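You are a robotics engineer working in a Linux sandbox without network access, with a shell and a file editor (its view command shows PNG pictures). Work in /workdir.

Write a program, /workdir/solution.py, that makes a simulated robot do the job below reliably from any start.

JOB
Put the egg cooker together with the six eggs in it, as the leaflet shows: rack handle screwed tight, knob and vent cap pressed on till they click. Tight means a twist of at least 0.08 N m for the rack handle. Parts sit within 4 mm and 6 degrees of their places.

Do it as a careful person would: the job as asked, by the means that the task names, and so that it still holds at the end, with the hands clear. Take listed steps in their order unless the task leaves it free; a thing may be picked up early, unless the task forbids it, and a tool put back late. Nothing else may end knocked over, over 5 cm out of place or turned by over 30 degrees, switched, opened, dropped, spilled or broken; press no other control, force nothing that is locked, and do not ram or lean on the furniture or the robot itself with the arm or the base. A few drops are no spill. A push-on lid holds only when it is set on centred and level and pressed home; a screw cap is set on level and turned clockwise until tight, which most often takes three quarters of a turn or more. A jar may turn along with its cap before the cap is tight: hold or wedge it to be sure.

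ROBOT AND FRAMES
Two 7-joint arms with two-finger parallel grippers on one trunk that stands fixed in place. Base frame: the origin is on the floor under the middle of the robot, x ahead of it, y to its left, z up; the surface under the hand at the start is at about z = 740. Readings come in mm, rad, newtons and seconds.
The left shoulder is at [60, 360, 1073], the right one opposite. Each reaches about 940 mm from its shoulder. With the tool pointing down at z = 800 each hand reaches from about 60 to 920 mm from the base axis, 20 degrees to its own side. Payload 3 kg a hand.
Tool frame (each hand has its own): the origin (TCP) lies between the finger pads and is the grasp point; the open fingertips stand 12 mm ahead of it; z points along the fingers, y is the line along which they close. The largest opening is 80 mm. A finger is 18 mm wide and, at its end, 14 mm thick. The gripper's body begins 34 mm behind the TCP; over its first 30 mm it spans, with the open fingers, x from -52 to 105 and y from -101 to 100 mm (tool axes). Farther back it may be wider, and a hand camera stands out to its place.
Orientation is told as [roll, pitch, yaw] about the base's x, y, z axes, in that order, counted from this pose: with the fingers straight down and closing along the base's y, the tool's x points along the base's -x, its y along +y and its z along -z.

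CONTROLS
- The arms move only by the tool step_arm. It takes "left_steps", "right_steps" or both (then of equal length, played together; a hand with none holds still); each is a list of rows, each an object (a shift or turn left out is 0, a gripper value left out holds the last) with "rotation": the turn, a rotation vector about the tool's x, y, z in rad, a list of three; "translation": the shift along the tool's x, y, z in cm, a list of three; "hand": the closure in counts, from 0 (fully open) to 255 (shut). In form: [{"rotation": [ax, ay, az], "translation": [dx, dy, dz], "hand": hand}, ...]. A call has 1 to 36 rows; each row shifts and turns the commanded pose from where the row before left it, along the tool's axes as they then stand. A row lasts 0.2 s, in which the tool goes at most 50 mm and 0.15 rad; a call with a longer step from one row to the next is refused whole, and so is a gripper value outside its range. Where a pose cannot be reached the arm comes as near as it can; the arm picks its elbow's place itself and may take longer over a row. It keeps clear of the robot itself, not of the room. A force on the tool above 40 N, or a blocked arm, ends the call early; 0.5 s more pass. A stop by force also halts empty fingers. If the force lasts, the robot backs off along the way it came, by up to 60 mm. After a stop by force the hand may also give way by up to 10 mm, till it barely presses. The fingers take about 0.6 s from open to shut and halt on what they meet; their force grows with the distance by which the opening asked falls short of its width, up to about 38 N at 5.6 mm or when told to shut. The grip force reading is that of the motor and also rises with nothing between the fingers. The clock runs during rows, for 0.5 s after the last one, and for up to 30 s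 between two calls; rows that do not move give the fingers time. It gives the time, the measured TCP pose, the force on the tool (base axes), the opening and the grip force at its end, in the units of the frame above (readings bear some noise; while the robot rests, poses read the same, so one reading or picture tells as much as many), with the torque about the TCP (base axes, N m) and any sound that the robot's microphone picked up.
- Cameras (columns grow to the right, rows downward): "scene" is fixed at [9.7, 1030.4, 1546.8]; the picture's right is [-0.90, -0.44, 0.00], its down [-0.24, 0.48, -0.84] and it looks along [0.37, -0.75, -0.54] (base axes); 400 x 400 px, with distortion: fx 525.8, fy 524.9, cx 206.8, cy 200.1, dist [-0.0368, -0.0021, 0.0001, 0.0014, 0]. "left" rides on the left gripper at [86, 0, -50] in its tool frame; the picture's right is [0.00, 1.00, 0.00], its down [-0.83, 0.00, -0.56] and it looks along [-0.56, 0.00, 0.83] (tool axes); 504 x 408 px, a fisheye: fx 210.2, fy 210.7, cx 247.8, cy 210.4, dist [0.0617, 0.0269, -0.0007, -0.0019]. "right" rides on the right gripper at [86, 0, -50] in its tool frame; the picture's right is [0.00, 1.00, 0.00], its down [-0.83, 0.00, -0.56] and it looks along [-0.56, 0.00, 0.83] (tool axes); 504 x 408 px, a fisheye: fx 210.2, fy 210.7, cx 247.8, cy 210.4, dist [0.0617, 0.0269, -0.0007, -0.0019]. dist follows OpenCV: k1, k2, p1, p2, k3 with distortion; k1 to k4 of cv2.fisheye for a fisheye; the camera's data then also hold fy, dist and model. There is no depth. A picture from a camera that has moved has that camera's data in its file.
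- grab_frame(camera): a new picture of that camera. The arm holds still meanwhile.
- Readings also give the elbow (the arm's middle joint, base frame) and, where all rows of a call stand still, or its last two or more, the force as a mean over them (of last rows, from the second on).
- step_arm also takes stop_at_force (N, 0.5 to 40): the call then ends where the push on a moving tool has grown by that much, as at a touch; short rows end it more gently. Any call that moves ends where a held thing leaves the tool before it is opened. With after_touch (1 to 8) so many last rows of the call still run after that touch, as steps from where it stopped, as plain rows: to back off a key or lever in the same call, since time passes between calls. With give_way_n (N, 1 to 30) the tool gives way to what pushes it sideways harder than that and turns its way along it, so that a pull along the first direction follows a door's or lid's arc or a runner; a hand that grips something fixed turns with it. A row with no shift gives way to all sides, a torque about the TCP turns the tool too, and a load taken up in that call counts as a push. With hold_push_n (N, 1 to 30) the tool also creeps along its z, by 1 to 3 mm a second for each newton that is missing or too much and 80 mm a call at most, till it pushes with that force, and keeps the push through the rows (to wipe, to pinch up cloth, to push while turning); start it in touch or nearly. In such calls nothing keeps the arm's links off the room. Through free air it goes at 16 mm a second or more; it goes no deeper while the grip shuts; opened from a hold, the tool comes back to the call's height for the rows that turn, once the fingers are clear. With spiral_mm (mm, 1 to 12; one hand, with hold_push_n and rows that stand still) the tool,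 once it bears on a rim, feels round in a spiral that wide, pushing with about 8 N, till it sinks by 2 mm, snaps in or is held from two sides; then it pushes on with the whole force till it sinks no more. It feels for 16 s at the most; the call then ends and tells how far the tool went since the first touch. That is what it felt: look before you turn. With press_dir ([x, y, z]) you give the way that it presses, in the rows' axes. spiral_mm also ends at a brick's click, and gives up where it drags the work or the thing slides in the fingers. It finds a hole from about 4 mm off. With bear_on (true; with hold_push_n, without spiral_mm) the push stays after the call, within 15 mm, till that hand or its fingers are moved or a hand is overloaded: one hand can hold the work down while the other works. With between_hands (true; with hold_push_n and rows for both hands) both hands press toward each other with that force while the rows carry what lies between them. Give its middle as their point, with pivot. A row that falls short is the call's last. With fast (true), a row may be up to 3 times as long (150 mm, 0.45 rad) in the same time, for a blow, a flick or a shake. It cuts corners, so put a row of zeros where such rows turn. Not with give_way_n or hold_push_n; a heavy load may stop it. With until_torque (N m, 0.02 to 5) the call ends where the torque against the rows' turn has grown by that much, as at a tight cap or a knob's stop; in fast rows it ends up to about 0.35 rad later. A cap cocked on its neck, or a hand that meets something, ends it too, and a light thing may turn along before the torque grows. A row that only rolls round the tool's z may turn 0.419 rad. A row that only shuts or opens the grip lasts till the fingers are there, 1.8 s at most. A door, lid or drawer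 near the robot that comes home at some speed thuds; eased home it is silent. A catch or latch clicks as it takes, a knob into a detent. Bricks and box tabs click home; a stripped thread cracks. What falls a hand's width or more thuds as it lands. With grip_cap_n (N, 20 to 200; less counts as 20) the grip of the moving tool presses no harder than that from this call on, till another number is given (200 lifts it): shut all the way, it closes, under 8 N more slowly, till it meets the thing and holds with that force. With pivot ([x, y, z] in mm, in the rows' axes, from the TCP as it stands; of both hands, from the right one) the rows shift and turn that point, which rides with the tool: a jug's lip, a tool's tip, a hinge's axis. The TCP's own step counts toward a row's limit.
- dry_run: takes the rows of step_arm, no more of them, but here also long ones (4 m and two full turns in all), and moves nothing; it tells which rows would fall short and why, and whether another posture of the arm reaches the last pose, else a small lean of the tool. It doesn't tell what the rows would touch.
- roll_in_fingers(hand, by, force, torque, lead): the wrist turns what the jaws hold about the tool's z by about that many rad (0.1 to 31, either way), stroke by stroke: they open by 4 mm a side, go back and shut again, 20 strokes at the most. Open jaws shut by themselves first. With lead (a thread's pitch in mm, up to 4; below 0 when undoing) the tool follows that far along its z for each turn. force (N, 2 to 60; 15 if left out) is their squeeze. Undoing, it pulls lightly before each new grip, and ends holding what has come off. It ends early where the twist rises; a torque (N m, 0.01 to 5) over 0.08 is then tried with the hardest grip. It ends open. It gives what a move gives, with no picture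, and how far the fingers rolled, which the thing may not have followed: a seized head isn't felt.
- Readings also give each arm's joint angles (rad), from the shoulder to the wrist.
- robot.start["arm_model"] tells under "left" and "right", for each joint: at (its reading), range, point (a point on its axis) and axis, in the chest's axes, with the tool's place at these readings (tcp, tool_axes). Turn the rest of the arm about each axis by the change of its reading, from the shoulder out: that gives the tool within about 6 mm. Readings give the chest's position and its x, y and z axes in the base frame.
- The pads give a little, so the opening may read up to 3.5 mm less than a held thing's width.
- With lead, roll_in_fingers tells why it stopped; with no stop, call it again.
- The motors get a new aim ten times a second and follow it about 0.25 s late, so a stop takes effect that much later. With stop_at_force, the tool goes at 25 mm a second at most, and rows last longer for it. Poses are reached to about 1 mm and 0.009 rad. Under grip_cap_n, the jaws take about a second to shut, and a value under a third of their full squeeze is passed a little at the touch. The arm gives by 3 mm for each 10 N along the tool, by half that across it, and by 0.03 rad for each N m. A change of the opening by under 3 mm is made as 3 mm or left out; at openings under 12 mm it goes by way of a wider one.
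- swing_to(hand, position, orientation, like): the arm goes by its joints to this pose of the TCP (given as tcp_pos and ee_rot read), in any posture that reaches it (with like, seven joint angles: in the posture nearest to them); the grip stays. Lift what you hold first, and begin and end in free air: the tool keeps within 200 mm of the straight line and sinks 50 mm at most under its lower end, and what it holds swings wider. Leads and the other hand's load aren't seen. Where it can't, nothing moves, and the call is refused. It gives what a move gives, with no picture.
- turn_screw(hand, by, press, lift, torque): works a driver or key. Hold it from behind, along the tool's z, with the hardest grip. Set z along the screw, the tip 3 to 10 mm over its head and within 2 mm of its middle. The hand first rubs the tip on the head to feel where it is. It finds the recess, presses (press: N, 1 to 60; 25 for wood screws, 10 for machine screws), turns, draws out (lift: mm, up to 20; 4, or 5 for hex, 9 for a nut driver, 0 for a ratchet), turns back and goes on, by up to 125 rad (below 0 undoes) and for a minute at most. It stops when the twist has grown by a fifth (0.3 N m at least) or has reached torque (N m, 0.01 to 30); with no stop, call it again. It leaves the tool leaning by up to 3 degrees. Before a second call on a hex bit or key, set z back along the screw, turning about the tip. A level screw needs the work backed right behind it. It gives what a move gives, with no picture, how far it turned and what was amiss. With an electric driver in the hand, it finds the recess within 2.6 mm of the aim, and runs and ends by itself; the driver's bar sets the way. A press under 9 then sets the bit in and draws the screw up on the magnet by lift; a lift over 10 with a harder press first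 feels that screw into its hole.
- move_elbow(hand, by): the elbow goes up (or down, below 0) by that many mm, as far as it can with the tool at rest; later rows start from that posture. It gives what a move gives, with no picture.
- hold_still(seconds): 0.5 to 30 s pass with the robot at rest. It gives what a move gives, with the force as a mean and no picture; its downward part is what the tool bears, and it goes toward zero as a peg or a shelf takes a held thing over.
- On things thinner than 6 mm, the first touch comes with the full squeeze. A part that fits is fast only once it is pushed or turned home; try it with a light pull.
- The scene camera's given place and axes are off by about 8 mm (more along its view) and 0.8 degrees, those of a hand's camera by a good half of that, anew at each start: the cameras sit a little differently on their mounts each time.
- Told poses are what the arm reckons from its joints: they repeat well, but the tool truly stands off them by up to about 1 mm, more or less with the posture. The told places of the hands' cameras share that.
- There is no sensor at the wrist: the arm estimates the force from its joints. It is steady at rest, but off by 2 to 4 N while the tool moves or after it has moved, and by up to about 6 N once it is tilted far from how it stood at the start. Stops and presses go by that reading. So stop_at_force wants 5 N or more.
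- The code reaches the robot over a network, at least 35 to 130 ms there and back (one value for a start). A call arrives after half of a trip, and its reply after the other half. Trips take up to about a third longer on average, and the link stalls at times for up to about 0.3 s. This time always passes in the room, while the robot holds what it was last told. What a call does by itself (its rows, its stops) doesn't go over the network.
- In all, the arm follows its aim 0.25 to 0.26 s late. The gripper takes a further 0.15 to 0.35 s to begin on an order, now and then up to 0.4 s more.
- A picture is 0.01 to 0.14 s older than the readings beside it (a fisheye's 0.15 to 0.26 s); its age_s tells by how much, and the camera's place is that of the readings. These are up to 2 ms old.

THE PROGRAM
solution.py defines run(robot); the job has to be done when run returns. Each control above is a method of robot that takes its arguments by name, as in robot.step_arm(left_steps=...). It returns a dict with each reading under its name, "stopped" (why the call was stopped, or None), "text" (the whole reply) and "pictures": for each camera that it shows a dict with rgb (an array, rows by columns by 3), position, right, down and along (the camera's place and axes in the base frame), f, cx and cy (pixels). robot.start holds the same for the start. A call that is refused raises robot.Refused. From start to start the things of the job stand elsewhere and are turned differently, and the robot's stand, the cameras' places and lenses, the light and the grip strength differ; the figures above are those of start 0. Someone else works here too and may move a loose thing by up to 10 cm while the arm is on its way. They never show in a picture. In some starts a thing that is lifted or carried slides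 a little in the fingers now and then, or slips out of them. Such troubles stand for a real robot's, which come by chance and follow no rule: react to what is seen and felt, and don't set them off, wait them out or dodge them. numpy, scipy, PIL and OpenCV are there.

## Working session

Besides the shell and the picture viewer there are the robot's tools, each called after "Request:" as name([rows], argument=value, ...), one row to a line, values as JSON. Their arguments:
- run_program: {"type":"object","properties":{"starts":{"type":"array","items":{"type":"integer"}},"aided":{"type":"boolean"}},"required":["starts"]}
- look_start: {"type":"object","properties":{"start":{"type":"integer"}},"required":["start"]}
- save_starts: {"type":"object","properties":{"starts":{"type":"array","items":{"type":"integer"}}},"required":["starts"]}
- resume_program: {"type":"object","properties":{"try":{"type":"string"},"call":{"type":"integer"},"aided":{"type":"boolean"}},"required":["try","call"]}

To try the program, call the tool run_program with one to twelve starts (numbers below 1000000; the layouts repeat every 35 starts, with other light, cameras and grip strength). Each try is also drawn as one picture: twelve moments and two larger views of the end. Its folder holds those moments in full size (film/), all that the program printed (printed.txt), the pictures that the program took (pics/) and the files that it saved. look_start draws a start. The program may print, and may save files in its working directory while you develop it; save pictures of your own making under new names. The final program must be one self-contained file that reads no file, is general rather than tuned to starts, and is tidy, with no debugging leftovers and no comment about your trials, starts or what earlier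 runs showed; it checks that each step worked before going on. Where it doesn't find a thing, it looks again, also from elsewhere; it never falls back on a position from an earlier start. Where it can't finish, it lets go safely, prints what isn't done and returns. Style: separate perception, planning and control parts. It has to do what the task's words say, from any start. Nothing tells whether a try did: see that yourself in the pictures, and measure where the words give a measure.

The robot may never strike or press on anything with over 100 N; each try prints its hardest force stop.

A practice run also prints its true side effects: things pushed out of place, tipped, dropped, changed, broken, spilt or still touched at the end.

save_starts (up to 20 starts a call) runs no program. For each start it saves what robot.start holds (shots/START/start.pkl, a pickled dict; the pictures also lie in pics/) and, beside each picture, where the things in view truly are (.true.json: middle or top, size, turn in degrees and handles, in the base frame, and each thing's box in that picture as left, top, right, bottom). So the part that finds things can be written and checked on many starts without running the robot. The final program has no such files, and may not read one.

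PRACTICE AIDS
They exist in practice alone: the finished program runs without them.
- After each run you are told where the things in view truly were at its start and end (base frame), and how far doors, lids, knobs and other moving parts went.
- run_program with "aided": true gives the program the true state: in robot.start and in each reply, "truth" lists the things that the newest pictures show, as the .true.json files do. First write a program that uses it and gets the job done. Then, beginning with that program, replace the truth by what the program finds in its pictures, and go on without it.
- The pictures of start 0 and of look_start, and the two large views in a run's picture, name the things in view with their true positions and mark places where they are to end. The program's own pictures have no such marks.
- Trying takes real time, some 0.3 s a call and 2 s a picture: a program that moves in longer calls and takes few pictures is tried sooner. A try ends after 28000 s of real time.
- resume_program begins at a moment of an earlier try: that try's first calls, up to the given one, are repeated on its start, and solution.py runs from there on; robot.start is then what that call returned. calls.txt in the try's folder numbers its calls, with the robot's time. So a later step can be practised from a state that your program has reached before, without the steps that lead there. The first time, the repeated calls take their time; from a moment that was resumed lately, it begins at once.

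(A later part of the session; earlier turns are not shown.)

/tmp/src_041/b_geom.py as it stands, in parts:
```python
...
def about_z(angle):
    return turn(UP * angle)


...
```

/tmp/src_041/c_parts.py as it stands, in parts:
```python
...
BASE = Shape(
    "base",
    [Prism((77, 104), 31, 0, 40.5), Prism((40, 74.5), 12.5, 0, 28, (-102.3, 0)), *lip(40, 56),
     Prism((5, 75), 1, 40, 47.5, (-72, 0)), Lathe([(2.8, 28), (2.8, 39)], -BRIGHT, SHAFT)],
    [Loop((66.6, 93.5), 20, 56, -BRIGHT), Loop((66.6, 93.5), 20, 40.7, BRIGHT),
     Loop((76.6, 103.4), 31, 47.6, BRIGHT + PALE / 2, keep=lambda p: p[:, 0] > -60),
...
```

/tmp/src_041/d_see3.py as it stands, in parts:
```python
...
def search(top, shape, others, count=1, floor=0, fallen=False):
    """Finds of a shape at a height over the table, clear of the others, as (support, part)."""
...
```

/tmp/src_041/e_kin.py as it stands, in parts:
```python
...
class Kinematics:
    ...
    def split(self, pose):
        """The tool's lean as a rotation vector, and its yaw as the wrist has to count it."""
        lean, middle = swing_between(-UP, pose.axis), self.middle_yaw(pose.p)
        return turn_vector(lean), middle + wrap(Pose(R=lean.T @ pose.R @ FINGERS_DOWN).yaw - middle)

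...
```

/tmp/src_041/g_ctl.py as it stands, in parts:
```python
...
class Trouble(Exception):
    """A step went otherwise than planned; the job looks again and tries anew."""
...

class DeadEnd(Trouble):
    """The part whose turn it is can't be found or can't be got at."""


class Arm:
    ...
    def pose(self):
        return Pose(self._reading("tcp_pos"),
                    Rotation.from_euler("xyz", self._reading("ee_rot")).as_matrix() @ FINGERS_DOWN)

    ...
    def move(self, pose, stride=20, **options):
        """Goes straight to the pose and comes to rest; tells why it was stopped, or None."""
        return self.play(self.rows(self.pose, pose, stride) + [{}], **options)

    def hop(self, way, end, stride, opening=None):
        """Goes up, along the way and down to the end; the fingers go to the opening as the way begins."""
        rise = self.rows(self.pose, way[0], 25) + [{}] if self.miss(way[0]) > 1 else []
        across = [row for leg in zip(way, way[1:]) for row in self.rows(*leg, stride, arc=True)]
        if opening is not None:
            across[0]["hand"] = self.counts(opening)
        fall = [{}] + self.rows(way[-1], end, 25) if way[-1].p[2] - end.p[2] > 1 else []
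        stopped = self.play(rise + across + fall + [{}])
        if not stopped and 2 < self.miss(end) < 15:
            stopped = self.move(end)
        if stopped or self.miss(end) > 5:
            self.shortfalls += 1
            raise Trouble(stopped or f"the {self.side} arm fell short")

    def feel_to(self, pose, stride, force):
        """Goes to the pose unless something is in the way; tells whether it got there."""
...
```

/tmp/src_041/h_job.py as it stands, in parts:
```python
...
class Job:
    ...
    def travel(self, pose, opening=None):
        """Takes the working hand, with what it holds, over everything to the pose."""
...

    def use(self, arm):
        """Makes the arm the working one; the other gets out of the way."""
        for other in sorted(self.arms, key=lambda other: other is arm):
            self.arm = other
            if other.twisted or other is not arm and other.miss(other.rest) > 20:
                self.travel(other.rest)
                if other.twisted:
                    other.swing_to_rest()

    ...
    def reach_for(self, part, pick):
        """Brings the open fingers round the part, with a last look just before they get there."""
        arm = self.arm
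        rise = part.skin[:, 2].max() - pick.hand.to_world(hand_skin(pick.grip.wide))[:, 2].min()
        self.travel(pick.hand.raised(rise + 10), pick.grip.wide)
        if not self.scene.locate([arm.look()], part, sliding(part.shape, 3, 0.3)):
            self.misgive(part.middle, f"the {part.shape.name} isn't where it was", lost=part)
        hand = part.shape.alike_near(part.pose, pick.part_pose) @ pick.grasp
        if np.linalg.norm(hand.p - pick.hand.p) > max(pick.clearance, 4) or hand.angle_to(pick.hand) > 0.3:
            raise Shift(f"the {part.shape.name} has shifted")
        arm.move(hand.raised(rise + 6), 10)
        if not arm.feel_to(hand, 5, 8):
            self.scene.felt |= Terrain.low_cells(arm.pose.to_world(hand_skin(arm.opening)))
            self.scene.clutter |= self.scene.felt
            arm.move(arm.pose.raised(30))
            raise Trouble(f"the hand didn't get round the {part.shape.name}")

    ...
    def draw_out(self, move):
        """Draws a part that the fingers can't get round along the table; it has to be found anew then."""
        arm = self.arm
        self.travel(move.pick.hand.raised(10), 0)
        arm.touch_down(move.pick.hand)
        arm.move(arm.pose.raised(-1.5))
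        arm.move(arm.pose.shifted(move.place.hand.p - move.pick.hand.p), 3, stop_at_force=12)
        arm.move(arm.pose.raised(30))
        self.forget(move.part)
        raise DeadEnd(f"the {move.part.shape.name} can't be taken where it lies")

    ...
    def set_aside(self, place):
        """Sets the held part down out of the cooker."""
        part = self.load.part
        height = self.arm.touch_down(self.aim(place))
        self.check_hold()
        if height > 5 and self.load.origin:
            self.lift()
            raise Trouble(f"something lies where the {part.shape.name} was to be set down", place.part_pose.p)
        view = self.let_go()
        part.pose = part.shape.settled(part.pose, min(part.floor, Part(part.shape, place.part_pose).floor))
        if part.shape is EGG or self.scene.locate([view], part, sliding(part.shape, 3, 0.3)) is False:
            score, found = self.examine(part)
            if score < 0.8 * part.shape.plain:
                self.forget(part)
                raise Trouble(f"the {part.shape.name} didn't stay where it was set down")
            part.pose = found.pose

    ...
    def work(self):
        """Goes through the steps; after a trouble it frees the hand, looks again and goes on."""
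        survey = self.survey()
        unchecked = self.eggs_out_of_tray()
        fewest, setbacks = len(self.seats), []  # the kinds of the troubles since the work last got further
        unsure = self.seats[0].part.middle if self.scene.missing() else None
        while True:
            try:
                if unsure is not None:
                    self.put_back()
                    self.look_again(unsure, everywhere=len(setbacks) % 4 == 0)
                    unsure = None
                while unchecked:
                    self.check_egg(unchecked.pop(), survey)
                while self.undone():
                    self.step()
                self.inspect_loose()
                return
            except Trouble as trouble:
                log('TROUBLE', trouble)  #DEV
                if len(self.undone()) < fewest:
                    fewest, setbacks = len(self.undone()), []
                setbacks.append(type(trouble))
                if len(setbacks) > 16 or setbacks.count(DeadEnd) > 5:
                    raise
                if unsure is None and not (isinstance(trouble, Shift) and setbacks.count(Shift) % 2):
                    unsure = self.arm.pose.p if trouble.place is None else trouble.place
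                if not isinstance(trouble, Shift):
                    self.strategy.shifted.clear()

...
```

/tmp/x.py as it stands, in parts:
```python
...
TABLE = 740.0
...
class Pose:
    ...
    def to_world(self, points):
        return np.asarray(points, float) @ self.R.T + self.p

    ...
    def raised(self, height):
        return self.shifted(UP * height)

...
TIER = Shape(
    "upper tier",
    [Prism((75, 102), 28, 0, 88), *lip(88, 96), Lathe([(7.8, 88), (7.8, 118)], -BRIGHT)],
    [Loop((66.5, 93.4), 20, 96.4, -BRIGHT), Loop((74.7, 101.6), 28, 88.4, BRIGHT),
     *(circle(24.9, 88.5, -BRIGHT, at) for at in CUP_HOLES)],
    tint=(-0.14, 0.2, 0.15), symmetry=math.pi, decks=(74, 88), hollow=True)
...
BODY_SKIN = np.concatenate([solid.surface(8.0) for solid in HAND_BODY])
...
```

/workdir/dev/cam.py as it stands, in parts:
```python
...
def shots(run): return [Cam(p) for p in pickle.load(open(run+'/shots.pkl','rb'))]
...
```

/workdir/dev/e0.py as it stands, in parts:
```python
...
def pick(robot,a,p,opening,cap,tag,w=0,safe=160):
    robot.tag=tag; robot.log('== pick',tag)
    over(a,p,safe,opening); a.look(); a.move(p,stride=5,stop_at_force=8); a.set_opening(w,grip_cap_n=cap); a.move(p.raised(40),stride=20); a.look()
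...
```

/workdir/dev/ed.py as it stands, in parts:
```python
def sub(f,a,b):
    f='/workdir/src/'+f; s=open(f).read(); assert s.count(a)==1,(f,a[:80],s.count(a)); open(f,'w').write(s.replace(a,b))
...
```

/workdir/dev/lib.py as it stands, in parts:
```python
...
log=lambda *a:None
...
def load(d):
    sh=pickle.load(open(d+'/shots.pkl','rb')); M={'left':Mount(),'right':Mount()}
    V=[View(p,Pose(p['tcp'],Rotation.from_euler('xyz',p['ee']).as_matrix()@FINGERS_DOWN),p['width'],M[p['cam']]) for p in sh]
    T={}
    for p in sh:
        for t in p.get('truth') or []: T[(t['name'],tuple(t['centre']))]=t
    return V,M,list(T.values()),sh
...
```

View /workdir/v/a.png

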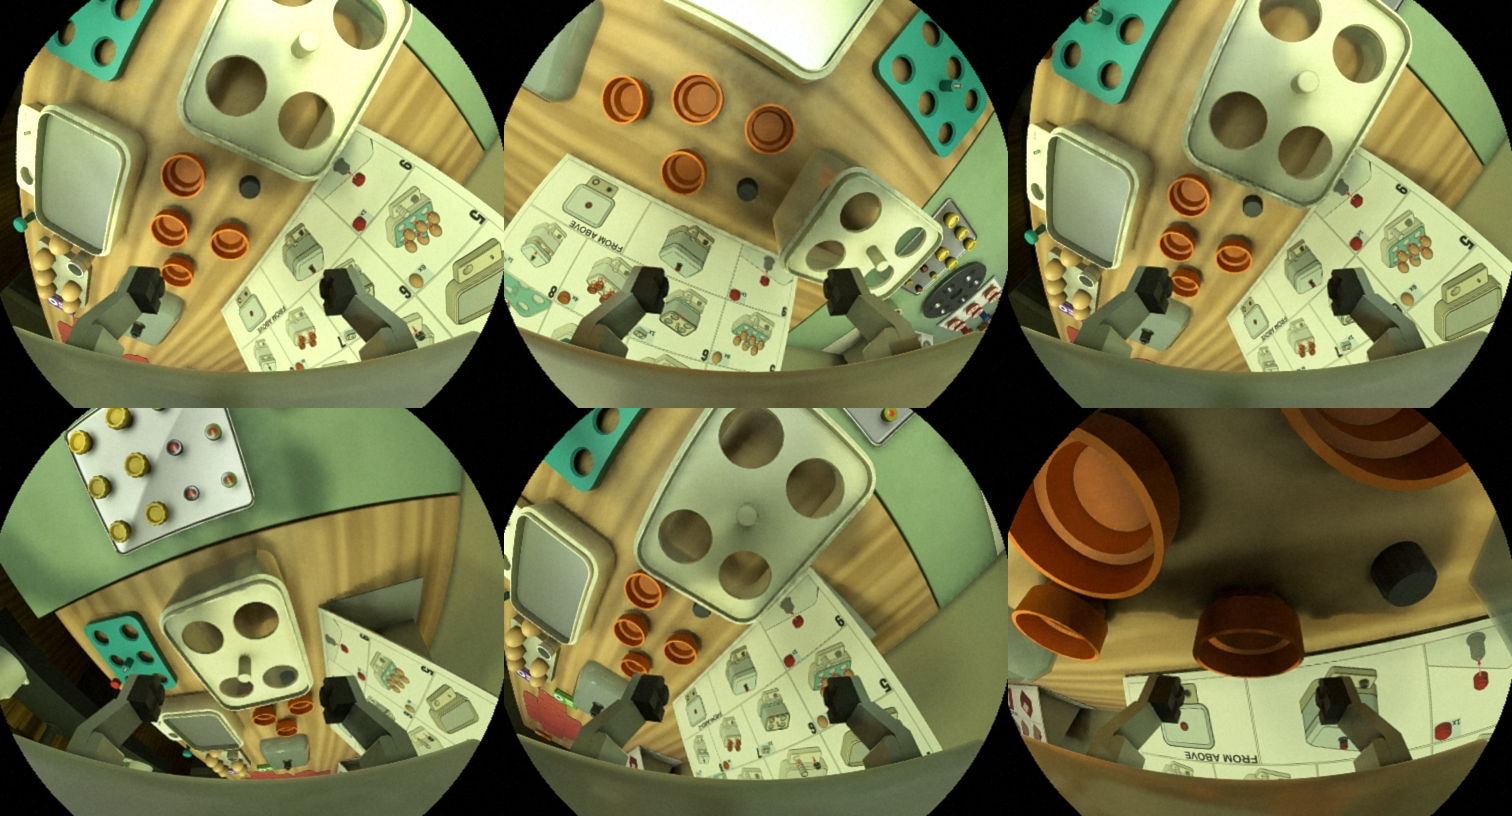

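```bash
cd /workdir; cat > solution.py <<'EOF'
def run(robot):
    print(robot.start["text"][:1500])
    robot.grab_frame(camera="scene"); robot.grab_frame(camera="left")
EOF
```

```text
(no output)
```

Request:
resume_program(try="041_start218", call=37)

```text
start 218: the program ran to its end; ended at 121 s after 2 calls; force stops 1, the hardest at 40 N; side effects: ec tier is still touched; picture: runs/043_start218/film.png
truly, at the start (base frame, mm): egg cooker base middle [584.0, 44.0, 768.0], turned -91.0 degrees; egg rack middle [567.0, 287.0, 765.0], turned -95.0 degrees; fresh egg middle [533.0, -183.0, 772.0], turned -94.0 degrees; fresh egg middle [581.0, -104.0, 768.0], turned -88.0 degrees; fresh egg middle [530.0, -245.0, 772.0], turned -94.0 degrees; fresh egg middle [601.0, -249.0, 772.0], turned -94.0 degrees; fresh egg middle [526.0, -307.0, 772.0], turned -94.0 degrees; fresh egg middle [597.0, -311.0, 772.0], turned -94.0 degrees; upper tier middle [739.0, 295.0, 799.0], turned -86.0 degrees; poaching cup middle [756.0, 127.0, 756.0], turned -92.0 degrees; poaching cup middle [767.0, 40.0, 756.0], turned -90.0 degrees; poaching cup middle [806.0, -42.0, 756.0], turned 112.0 degrees; poaching cup middle [854.0, 63.0, 756.0], turned 126.0 degrees; cooker lid middle [776.0, -235.0, 778.0], turned -92.0 degrees; water beaker middle [638.0, -103.0, 773.0], turned -96.0 degrees; rack handle middle [482.0, -111.0, 762.0], turned -103.0 degrees
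truly, at the end (base frame, mm): egg cooker base middle [584.0, 44.0, 768.0], turned -91.0 degrees; egg rack middle [567.0, 287.0, 765.0], turned -95.0 degrees; fresh egg middle [533.0, -183.0, 772.0], turned -94.0 degrees; fresh egg middle [581.0, -104.0, 768.0], turned -88.0 degrees; fresh egg middle [530.0, -245.0, 772.0], turned -94.0 degrees; fresh egg middle [601.0, -249.0, 772.0], turned -94.0 degrees; fresh egg middle [526.0, -307.0, 772.0], turned -94.0 degrees; fresh egg middle [597.0, -311.0, 772.0], turned -94.0 degrees; upper tier middle [800.0, 301.0, 799.0], turned -86.0 degrees; poaching cup middle [756.0, 127.0, 756.0], turned -92.0 degrees; poaching cup middle [767.0, 40.0, 756.0], turned -90.0 degrees; poaching cup middle [806.0, -42.0, 756.0], turned 112.0 degrees; poaching cup middle [854.0, 63.0, 756.0], turned 126.0 degrees; cooker lid middle [776.0, -235.0, 778.0], turned -92.0 degrees; water beaker middle [638.0, -103.0, 773.0], turned -96.0 degrees; rack handle middle [482.0, -111.0, 762.0], turned -103.0 degrees
time_s: 121.2
left_tcp_pos: [835.4, 146.3, 804.6]
left_ee_rot: [-0.003, 0.169, 2.787]
left_ft_force: [-2.8, -0.8, 2.1]
left_moment: [0.17, -0.18, 0.04]
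left_width: 40.0
left_gripper_force: 0.0
left_joint angles: [0.133, 1.115, 0.218, 1.066, -0.243, 0.815, -3.129]
left_elbow: [374.0, 300.0, 1140.0]
right_tcp_pos: [398.7, -518.9, 1080.8]
right_ee_rot: [0.002, 0.0, 0.0]
right_ft_force: [0.3, -0.7, 0.2]
right_moment: [0.07, -0.11, -0.07]
right_width: 79.9
right_gripper_force: 0.1
right_joint angles: [-1.344, -0.791, 0.784, 2.548, 0.555, 1.265, -0.918]
right_elbow: [76.0, -167.8, 1337.2]
left joints allow a turn about the tool's z of: [0.524, -5.585]
chest position: [0.0, 0.2, 1073.1]
chest axes: [[1.0, 0.0, 0.0], [0.0, 1.0, 0.0], [0.0, 0.0, 1.0]]
stops so far: 1, the hardest at 40 N
stopped in row 33 (left hand): the force on the tool passed its limit at 40 N (the readings are from after the stop); the commanded pose is now the measured one
```

```bash
cd /workdir; cp /tmp/solution_041.py solution.py; ls runs/043*/pics
```

```text
050_scene.json
050_scene.png
051_left.json
051_left.png
```

```bash
cd /workdir; cat > dev/p5.py <<'EOF'
exec(open('/workdir/dev/lib.py').read())
import re
rows={'upper tier':[],'lid':[],'rack':[]}
for d in sys.argv[1:]:
    sh=pickle.load(open(d+'/shots.pkl','rb')); last={}
    for l in open(d+'/log.txt'):
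        m=re.match(r'>   AIM (\d+) (upper tier|lid|rack) \[(.*?)\] \[(.*?)\]',l)
        if m: last[m.group(2)]=(int(m.group(1)),np.array(m.group(3).split(),float),np.array(m.group(4).split(),float))
    def T(i,n):
        t=next((t for t in sh[i]['truth'] if t['name']==n),None)
        return None if t is None else np.array(t['centre'])+(about_z(np.radians(t['yaw']+90))@[32.65,0,0] if 'base' in n else 0)
    for name,(i,mid,car) in last.items():
        n,c={'upper tier':('upper tier','egg cooker base'),'lid':('cooker lid','upper tier'),'rack':('egg rack','egg cooker base')}[name]
        try:
            yaw=sh[i]['ee'][2]; R=about_z(-yaw); t=next(t for t in sh[i]['truth'] if t['name']==c)
            carp=car+(about_z(np.radians(t['yaw']+90))@(-BASE.middle) if 'base' in c else 0)
            eh=R@(mid-T(i,n)); ec=R@(carp-T(i,c)); fin=R@(T(i+1,n)-T(i+1,c))
        except Exception as e: continue
        rows[name].append([np.degrees(yaw),np.degrees(sh[i]['ee'][1]),*eh[:2],*ec[:2],*fin[:2]])
for n,r in rows.items():
    r=np.array(r); print(n,len(r),'yaw pitch held carrier final'); print(r.round(1)[:12] if n!='rack' else ''); print('mean',r.mean(0),'sd',r.std(0))
EOF
python3 dev/p5.py runs/040_*
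```

```text
upper tier 12 yaw pitch held carrier final
[[-27.3  -0.1  -0.7   0.5  -0.2   0.1   1.1   0.9]
 [ 63.3   0.    1.4  -0.2   1.4  -1.   -0.1  -0.5]
 [-89.9  -0.3  -1.2   0.2  -0.9   0.5   1.    0.3]
 [-90.   -0.2  -0.8   0.3   0.2   0.3   1.    0.4]
 [-88.2   0.1  -1.4  -0.2  -0.7   0.3   0.6   0.3]
 [-30.1  -0.2  -0.4  -0.4   0.6  -1.    0.8  -0.7]
 [ -0.1  -0.2  -0.5   0.6   0.4   0.5   1.3   0. ]
 [-30.   -0.2  -0.7   0.4  -0.3  -0.    1.2   0.7]
 [-90.   -0.2  -1.2   0.7  -0.4   0.3   0.   -0.6]
 [ 64.7  -0.3  -2.    1.   -1.6   0.4  -0.1  -0.5]
 [ 58.2   0.1   0.    1.   -0.5  -0.5  -0.   -1.6]
 [-88.7   0.2  -0.    1.1   0.1   0.3   0.6   0.3]]
mean [-29.01  -0.1   -0.62   0.43  -0.16   0.01   0.62  -0.08] sd [60.53  0.17  0.81  0.49  0.75  0.53  0.51  0.69]
lid 12 yaw pitch held carrier final
[[  2.8  -0.1  -0.3  -0.7   1.1  -0.7  -0.   -1. ]
 [  4.1  -0.2  -0.   -0.7   0.2  -0.7   0.1   1. ]
 [  0.1   0.1   0.1  -0.1   0.6  -0.1   1.    1. ]
 [  0.9  -0.2   0.5  -0.1  -0.7   0.2  -1.    0. ]
 [ 91.    0.    0.4   0.2  -0.4  -0.5  -0.   -1. ]
 [ -0.2  -0.3  -0.2   0.8   0.4  -0.2   0.   -1. ]
 [  0.   -0.3   0.4  -0.8   0.8  -0.6   0.    0. ]
 [ 59.7   0.    0.2   0.1   0.3  -0.4  -0.9  -0.5]
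 [-59.9   0.3  -0.5   0.2  -0.1   0.5   0.5   0.9]
 [  4.6  -0.2   0.4   0.1   1.4  -0.8   0.9  -1.1]
 [ -2.3   0.   -0.3  -0.1  -0.5  -0.5   0.    0. ]
 [-58.3  -0.1   0.4   0.1  -0.1   0.4   0.    0. ]]
mean [ 3.54 -0.08  0.09 -0.09  0.25 -0.29  0.05 -0.14] sd [39.51  0.17  0.34  0.43  0.6   0.43  0.56  0.76]
rack 12 yaw pitch held carrier final

mean [18.42 -0.06 -0.01  0.28  0.19  0.19  0.31 -0.16] sd [49.43  0.16  0.5   0.35  0.67  0.36  0.42  0.43]
```

```bash
cd /workdir; python3 - <<'EOF'
import glob,re,pickle,numpy as np
for d in sorted(glob.glob('runs/039_*')+glob.glob('runs/040_*')):
    L=open(d+'/log.txt').read().split('\n'); sh=pickle.load(open(d+'/shots.pkl','rb'))
    idx=[i for i,l in enumerate(L) if re.match(r'>   AIM \d+ vent cap',l)]
    if not idx: continue
    i=idx[-1]; k=int(L[i].split()[2]); a=[np.array(x.split(),float) for x in re.findall(r'\[(.*?)\]',L[i])]
    t=[l[4:] for l in L[i:i+12] if l.startswith('>   touch') or l.startswith('>   pressed')]
    T=lambda k,n:next((np.array(t['centre'][:2]) for t in sh[k]['truth'] if t['name']==n),np.array([np.nan]*2))
    pr=[l for l in L[i:i+12] if 'hold_push' in l][0]; m=re.search(r'stopped.*',pr)
    print(d[5:],[round(float(np.degrees(x))) for x in sh[k]['ee'][1:]],t,'lid err',(a[1][:2]-T(k,'cooker lid')).round(1),'cap err',(a[0][:2]-T(k,'steam vent cap')).round(1),'lid moved',T(k+1,'cooker lid')-T(k,'cooker lid'),'tier',T(k+1,'upper tier')-T(k,'upper tier'))
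EOF
grep -A8 "AIM .* vent cap" runs/040_start95/log.txt | grep hold_push | cut -c200-700
```

```text
039_start116 [-10, -30] ['touch 1.8', 'pressed True [ 1.1 -0.6 -4.1]'] lid err [0.5 0.8] cap err [nan nan] lid moved [0. 0.] tier [0. 0.]
039_start134 [-1, -19] ['touch 1.6', 'pressed True [ 0.7 -0.7 -0.4]'] lid err [ 0.9 -0. ] cap err [nan nan] lid moved [1. 2.] tier [0. 2.]
039_start136 [0, -69] ['touch 0.9', 'pressed True [ 0.5 -0.8 -0.4]'] lid err [0.8 0.7] cap err [nan nan] lid moved [-2. -1.] tier [-1.  0.]
039_start144 [-20, -76] ['touch 1.9', 'pressed True [ 0.3 -0.1 -2.2]'] lid err [-0.8  0.5] cap err [nan nan] lid moved [0. 0.] tier [0. 0.]
039_start161 [-20, -50] ['touch 2.1', 'pressed True [ 1.4 -0.   0.2]'] lid err [ 1.6 -0.2] cap err [nan nan] lid moved [1. 0.] tier [1. 0.]
039_start162 [0, 51] ['touch 0.9', 'pressed True [ 0.3  0.8 -0.3]'] lid err [0.2 1.3] cap err [nan nan] lid moved [2. 0.] tier [0. 0.]
039_start167 [30, 82] ['touch 7.2', 'pressed True [-0.6 -0.5  0.6]'] lid err [0.8 1. ] cap err [nan nan] lid moved [2. 0.] tier [0. 0.]
039_start33 [-1, -41] ['touch 1.3', 'pressed True [ 0.7 -0.9 -1.5]'] lid err [-0.9  0.6] cap err [nan nan] lid moved [1. 2.] tier [1. 1.]
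039_start60 [-20, 156] ['touch 2.1', 'pressed True [ 1.1 -0.2  0.9]'] lid err [-1.  -0.3] cap err [nan nan] lid moved [0. 0.] tier [0. 0.]
039_start63 [1, 61] ['touch 1.3', 'pressed True [0.2 0.3 0.1]'] lid err [-0.2  0.7] cap err [nan nan] lid moved [0. 1.] tier [0. 0.]
039_start99 [10, 49] ['touch 0.9', 'pressed True [ 0.7  0.8 -4.7]'] lid err [0.6 0.7] cap err [nan nan] lid moved [ 0. -1.] tier [1. 0.]
040_start100 [0, -47] ['touch 0.6', 'pressed True [ 0.5 -0.6 -0.5]'] lid err [-0.3  1. ] cap err [nan nan] lid moved [0. 0.] tier [0. 0.]
040_start123 [0, -26] ['touch 0.9', 'pressed True [ 1.2 -0.7 -2.2]'] lid err [0.8 1.3] cap err [nan nan] lid moved [2. 0.] tier [0. 0.]
040_start162 [0, 60] ['touch 1.1', 'pressed True [ 0.7  1.2 -2.8]'] lid err [0.2 0.5] cap err [nan nan] lid moved [1. 0.] tier [1. 0.]
040_start167 [-10, -90] ['touch 1.3', 'pressed True [ 0.  -0.3 -0.2]'] lid err [-0.3 -0.1] cap err [nan nan] lid moved [1. 0.] tier [0. 0.]
040_start63 [0, 61] ['touch 0.6', 'pressed True [ 0.3  0.9 -1.9]'] lid err [-0.4  0.8] cap err [nan nan] lid moved [-1.  0.] tier [0. 0.]
040_start64 [0, -20] ['touch 1.6', 'pressed True [ 0.5 -0.8 -0.9]'] lid err [0.1 0.2] cap err [nan nan] lid moved [1. 0.] tier [ 0. -1.]
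040_start66 [0, -70] ['touch 0.8', 'pressed True [ 0.9 -0.5 -0.3]'] lid err [-1.7  0.8] cap err [nan nan] lid moved [0. 0.] tier [0. 0.]
040_start67 [-11, 9] ['touch 0.6', 'pressed True [ 0.9  0.7 -1.8]'] lid err [0.3 0.7] cap err [nan nan] lid moved [ 0. -1.] tier [0. 0.]
040_start69 [0, 0] ['touch 1.3', 'pressed True [ 0.7 -0.7  0.4]'] lid err [ 0.1 -0.4] cap err [nan nan] lid moved [0. 0.] tier [0. 0.]
040_start94 [0, 14] ['touch 1.2', 'pressed True [ 0.7 -0.  -2.3]'] lid err [0.5 0.4] cap err [ 0.6 -0.4] lid moved [1. 1.] tier [0. 0.]
040_start95 [-20, 148] ['touch 6.5', 'pressed True [-0.2  0.2 -0.2]'] lid err [-1.4  0.9] cap err [nan nan] lid moved [ 1. -1.] tier [0. 0.]
040_start98 [1, 61] ['touch 1.3', 'pressed True [ 0.9  0.3 -2.2]'] lid err [0.6 1.3] cap err [nan nan] lid moved [1. 0.] tier [0. 0.]
22.1 g 40.7 stopped in row 6 (right hand): it sank and bears again, or is held from two sides; the commanded pose is now the measured one [('the right tool went since the first touch', [-1.0, 0.6, -6.5]), ('heard', 'snap')]
```

```bash
cd /workdir; cat > /tmp/e5.py <<'EOF'
exec(open('/workdir/dev/ed.py').read())
sub('g_ctl.py','''class DeadEnd(Trouble):''','''class Knock(Trouble):
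    """The hand has met something where nothing was known to be; any part may have been moved there."""


class DeadEnd(Trouble):''')
sub('g_ctl.py','''            raise Trouble(stopped or f"the {self.side} arm fell short")''','''            raise Knock(stopped) if stopped else Trouble(f"the {self.side} arm fell short")''')
sub('h_job.py','''    def use(self, arm):''','''    def come_down(self, pose, opening):
        """Takes the empty hand to the pose; it feels its way once it is low enough to meet a part that was moved."""
        depth = max(0, TABLE + TIER.height - pose.to_world(BODY_SKIN)[:, 2].min())
        self.travel(pose.raised(depth), opening)
        if depth and not self.arm.feel_to(pose, 5, 10):
            raise Knock(f"something is in the way of the {self.arm.side} hand")

    def use(self, arm):''')
sub('h_job.py','self.travel(pick.hand.raised(rise + 10), pick.grip.wide)','self.come_down(pick.hand.raised(rise + 10), pick.grip.wide)')
sub('h_job.py','''raise Trouble(f"the hand didn't get round''','''raise Knock(f"the hand didn't get round''')
sub('h_job.py','''raise Trouble(f"something lies where''','''raise Knock(f"something lies where''')
sub('h_job.py','everywhere=len(setbacks) % 4 == 0)','everywhere=len(setbacks) % 4 == 0 or setbacks[-1] is Knock)')
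sub('h_job.py','''        self.travel(move.pick.hand.raised(10), 0)''','''        self.come_down(move.pick.hand.raised(10), 0)''')
EOF
python3 /tmp/e5.py; python3 dev/final.py /tmp/x.py; dev/mk.sh dev/dbg.py
```

```text
unused shows_to 158 {'eye'}
once ['run']
never read set()
2627 lines 134383 bytes
```

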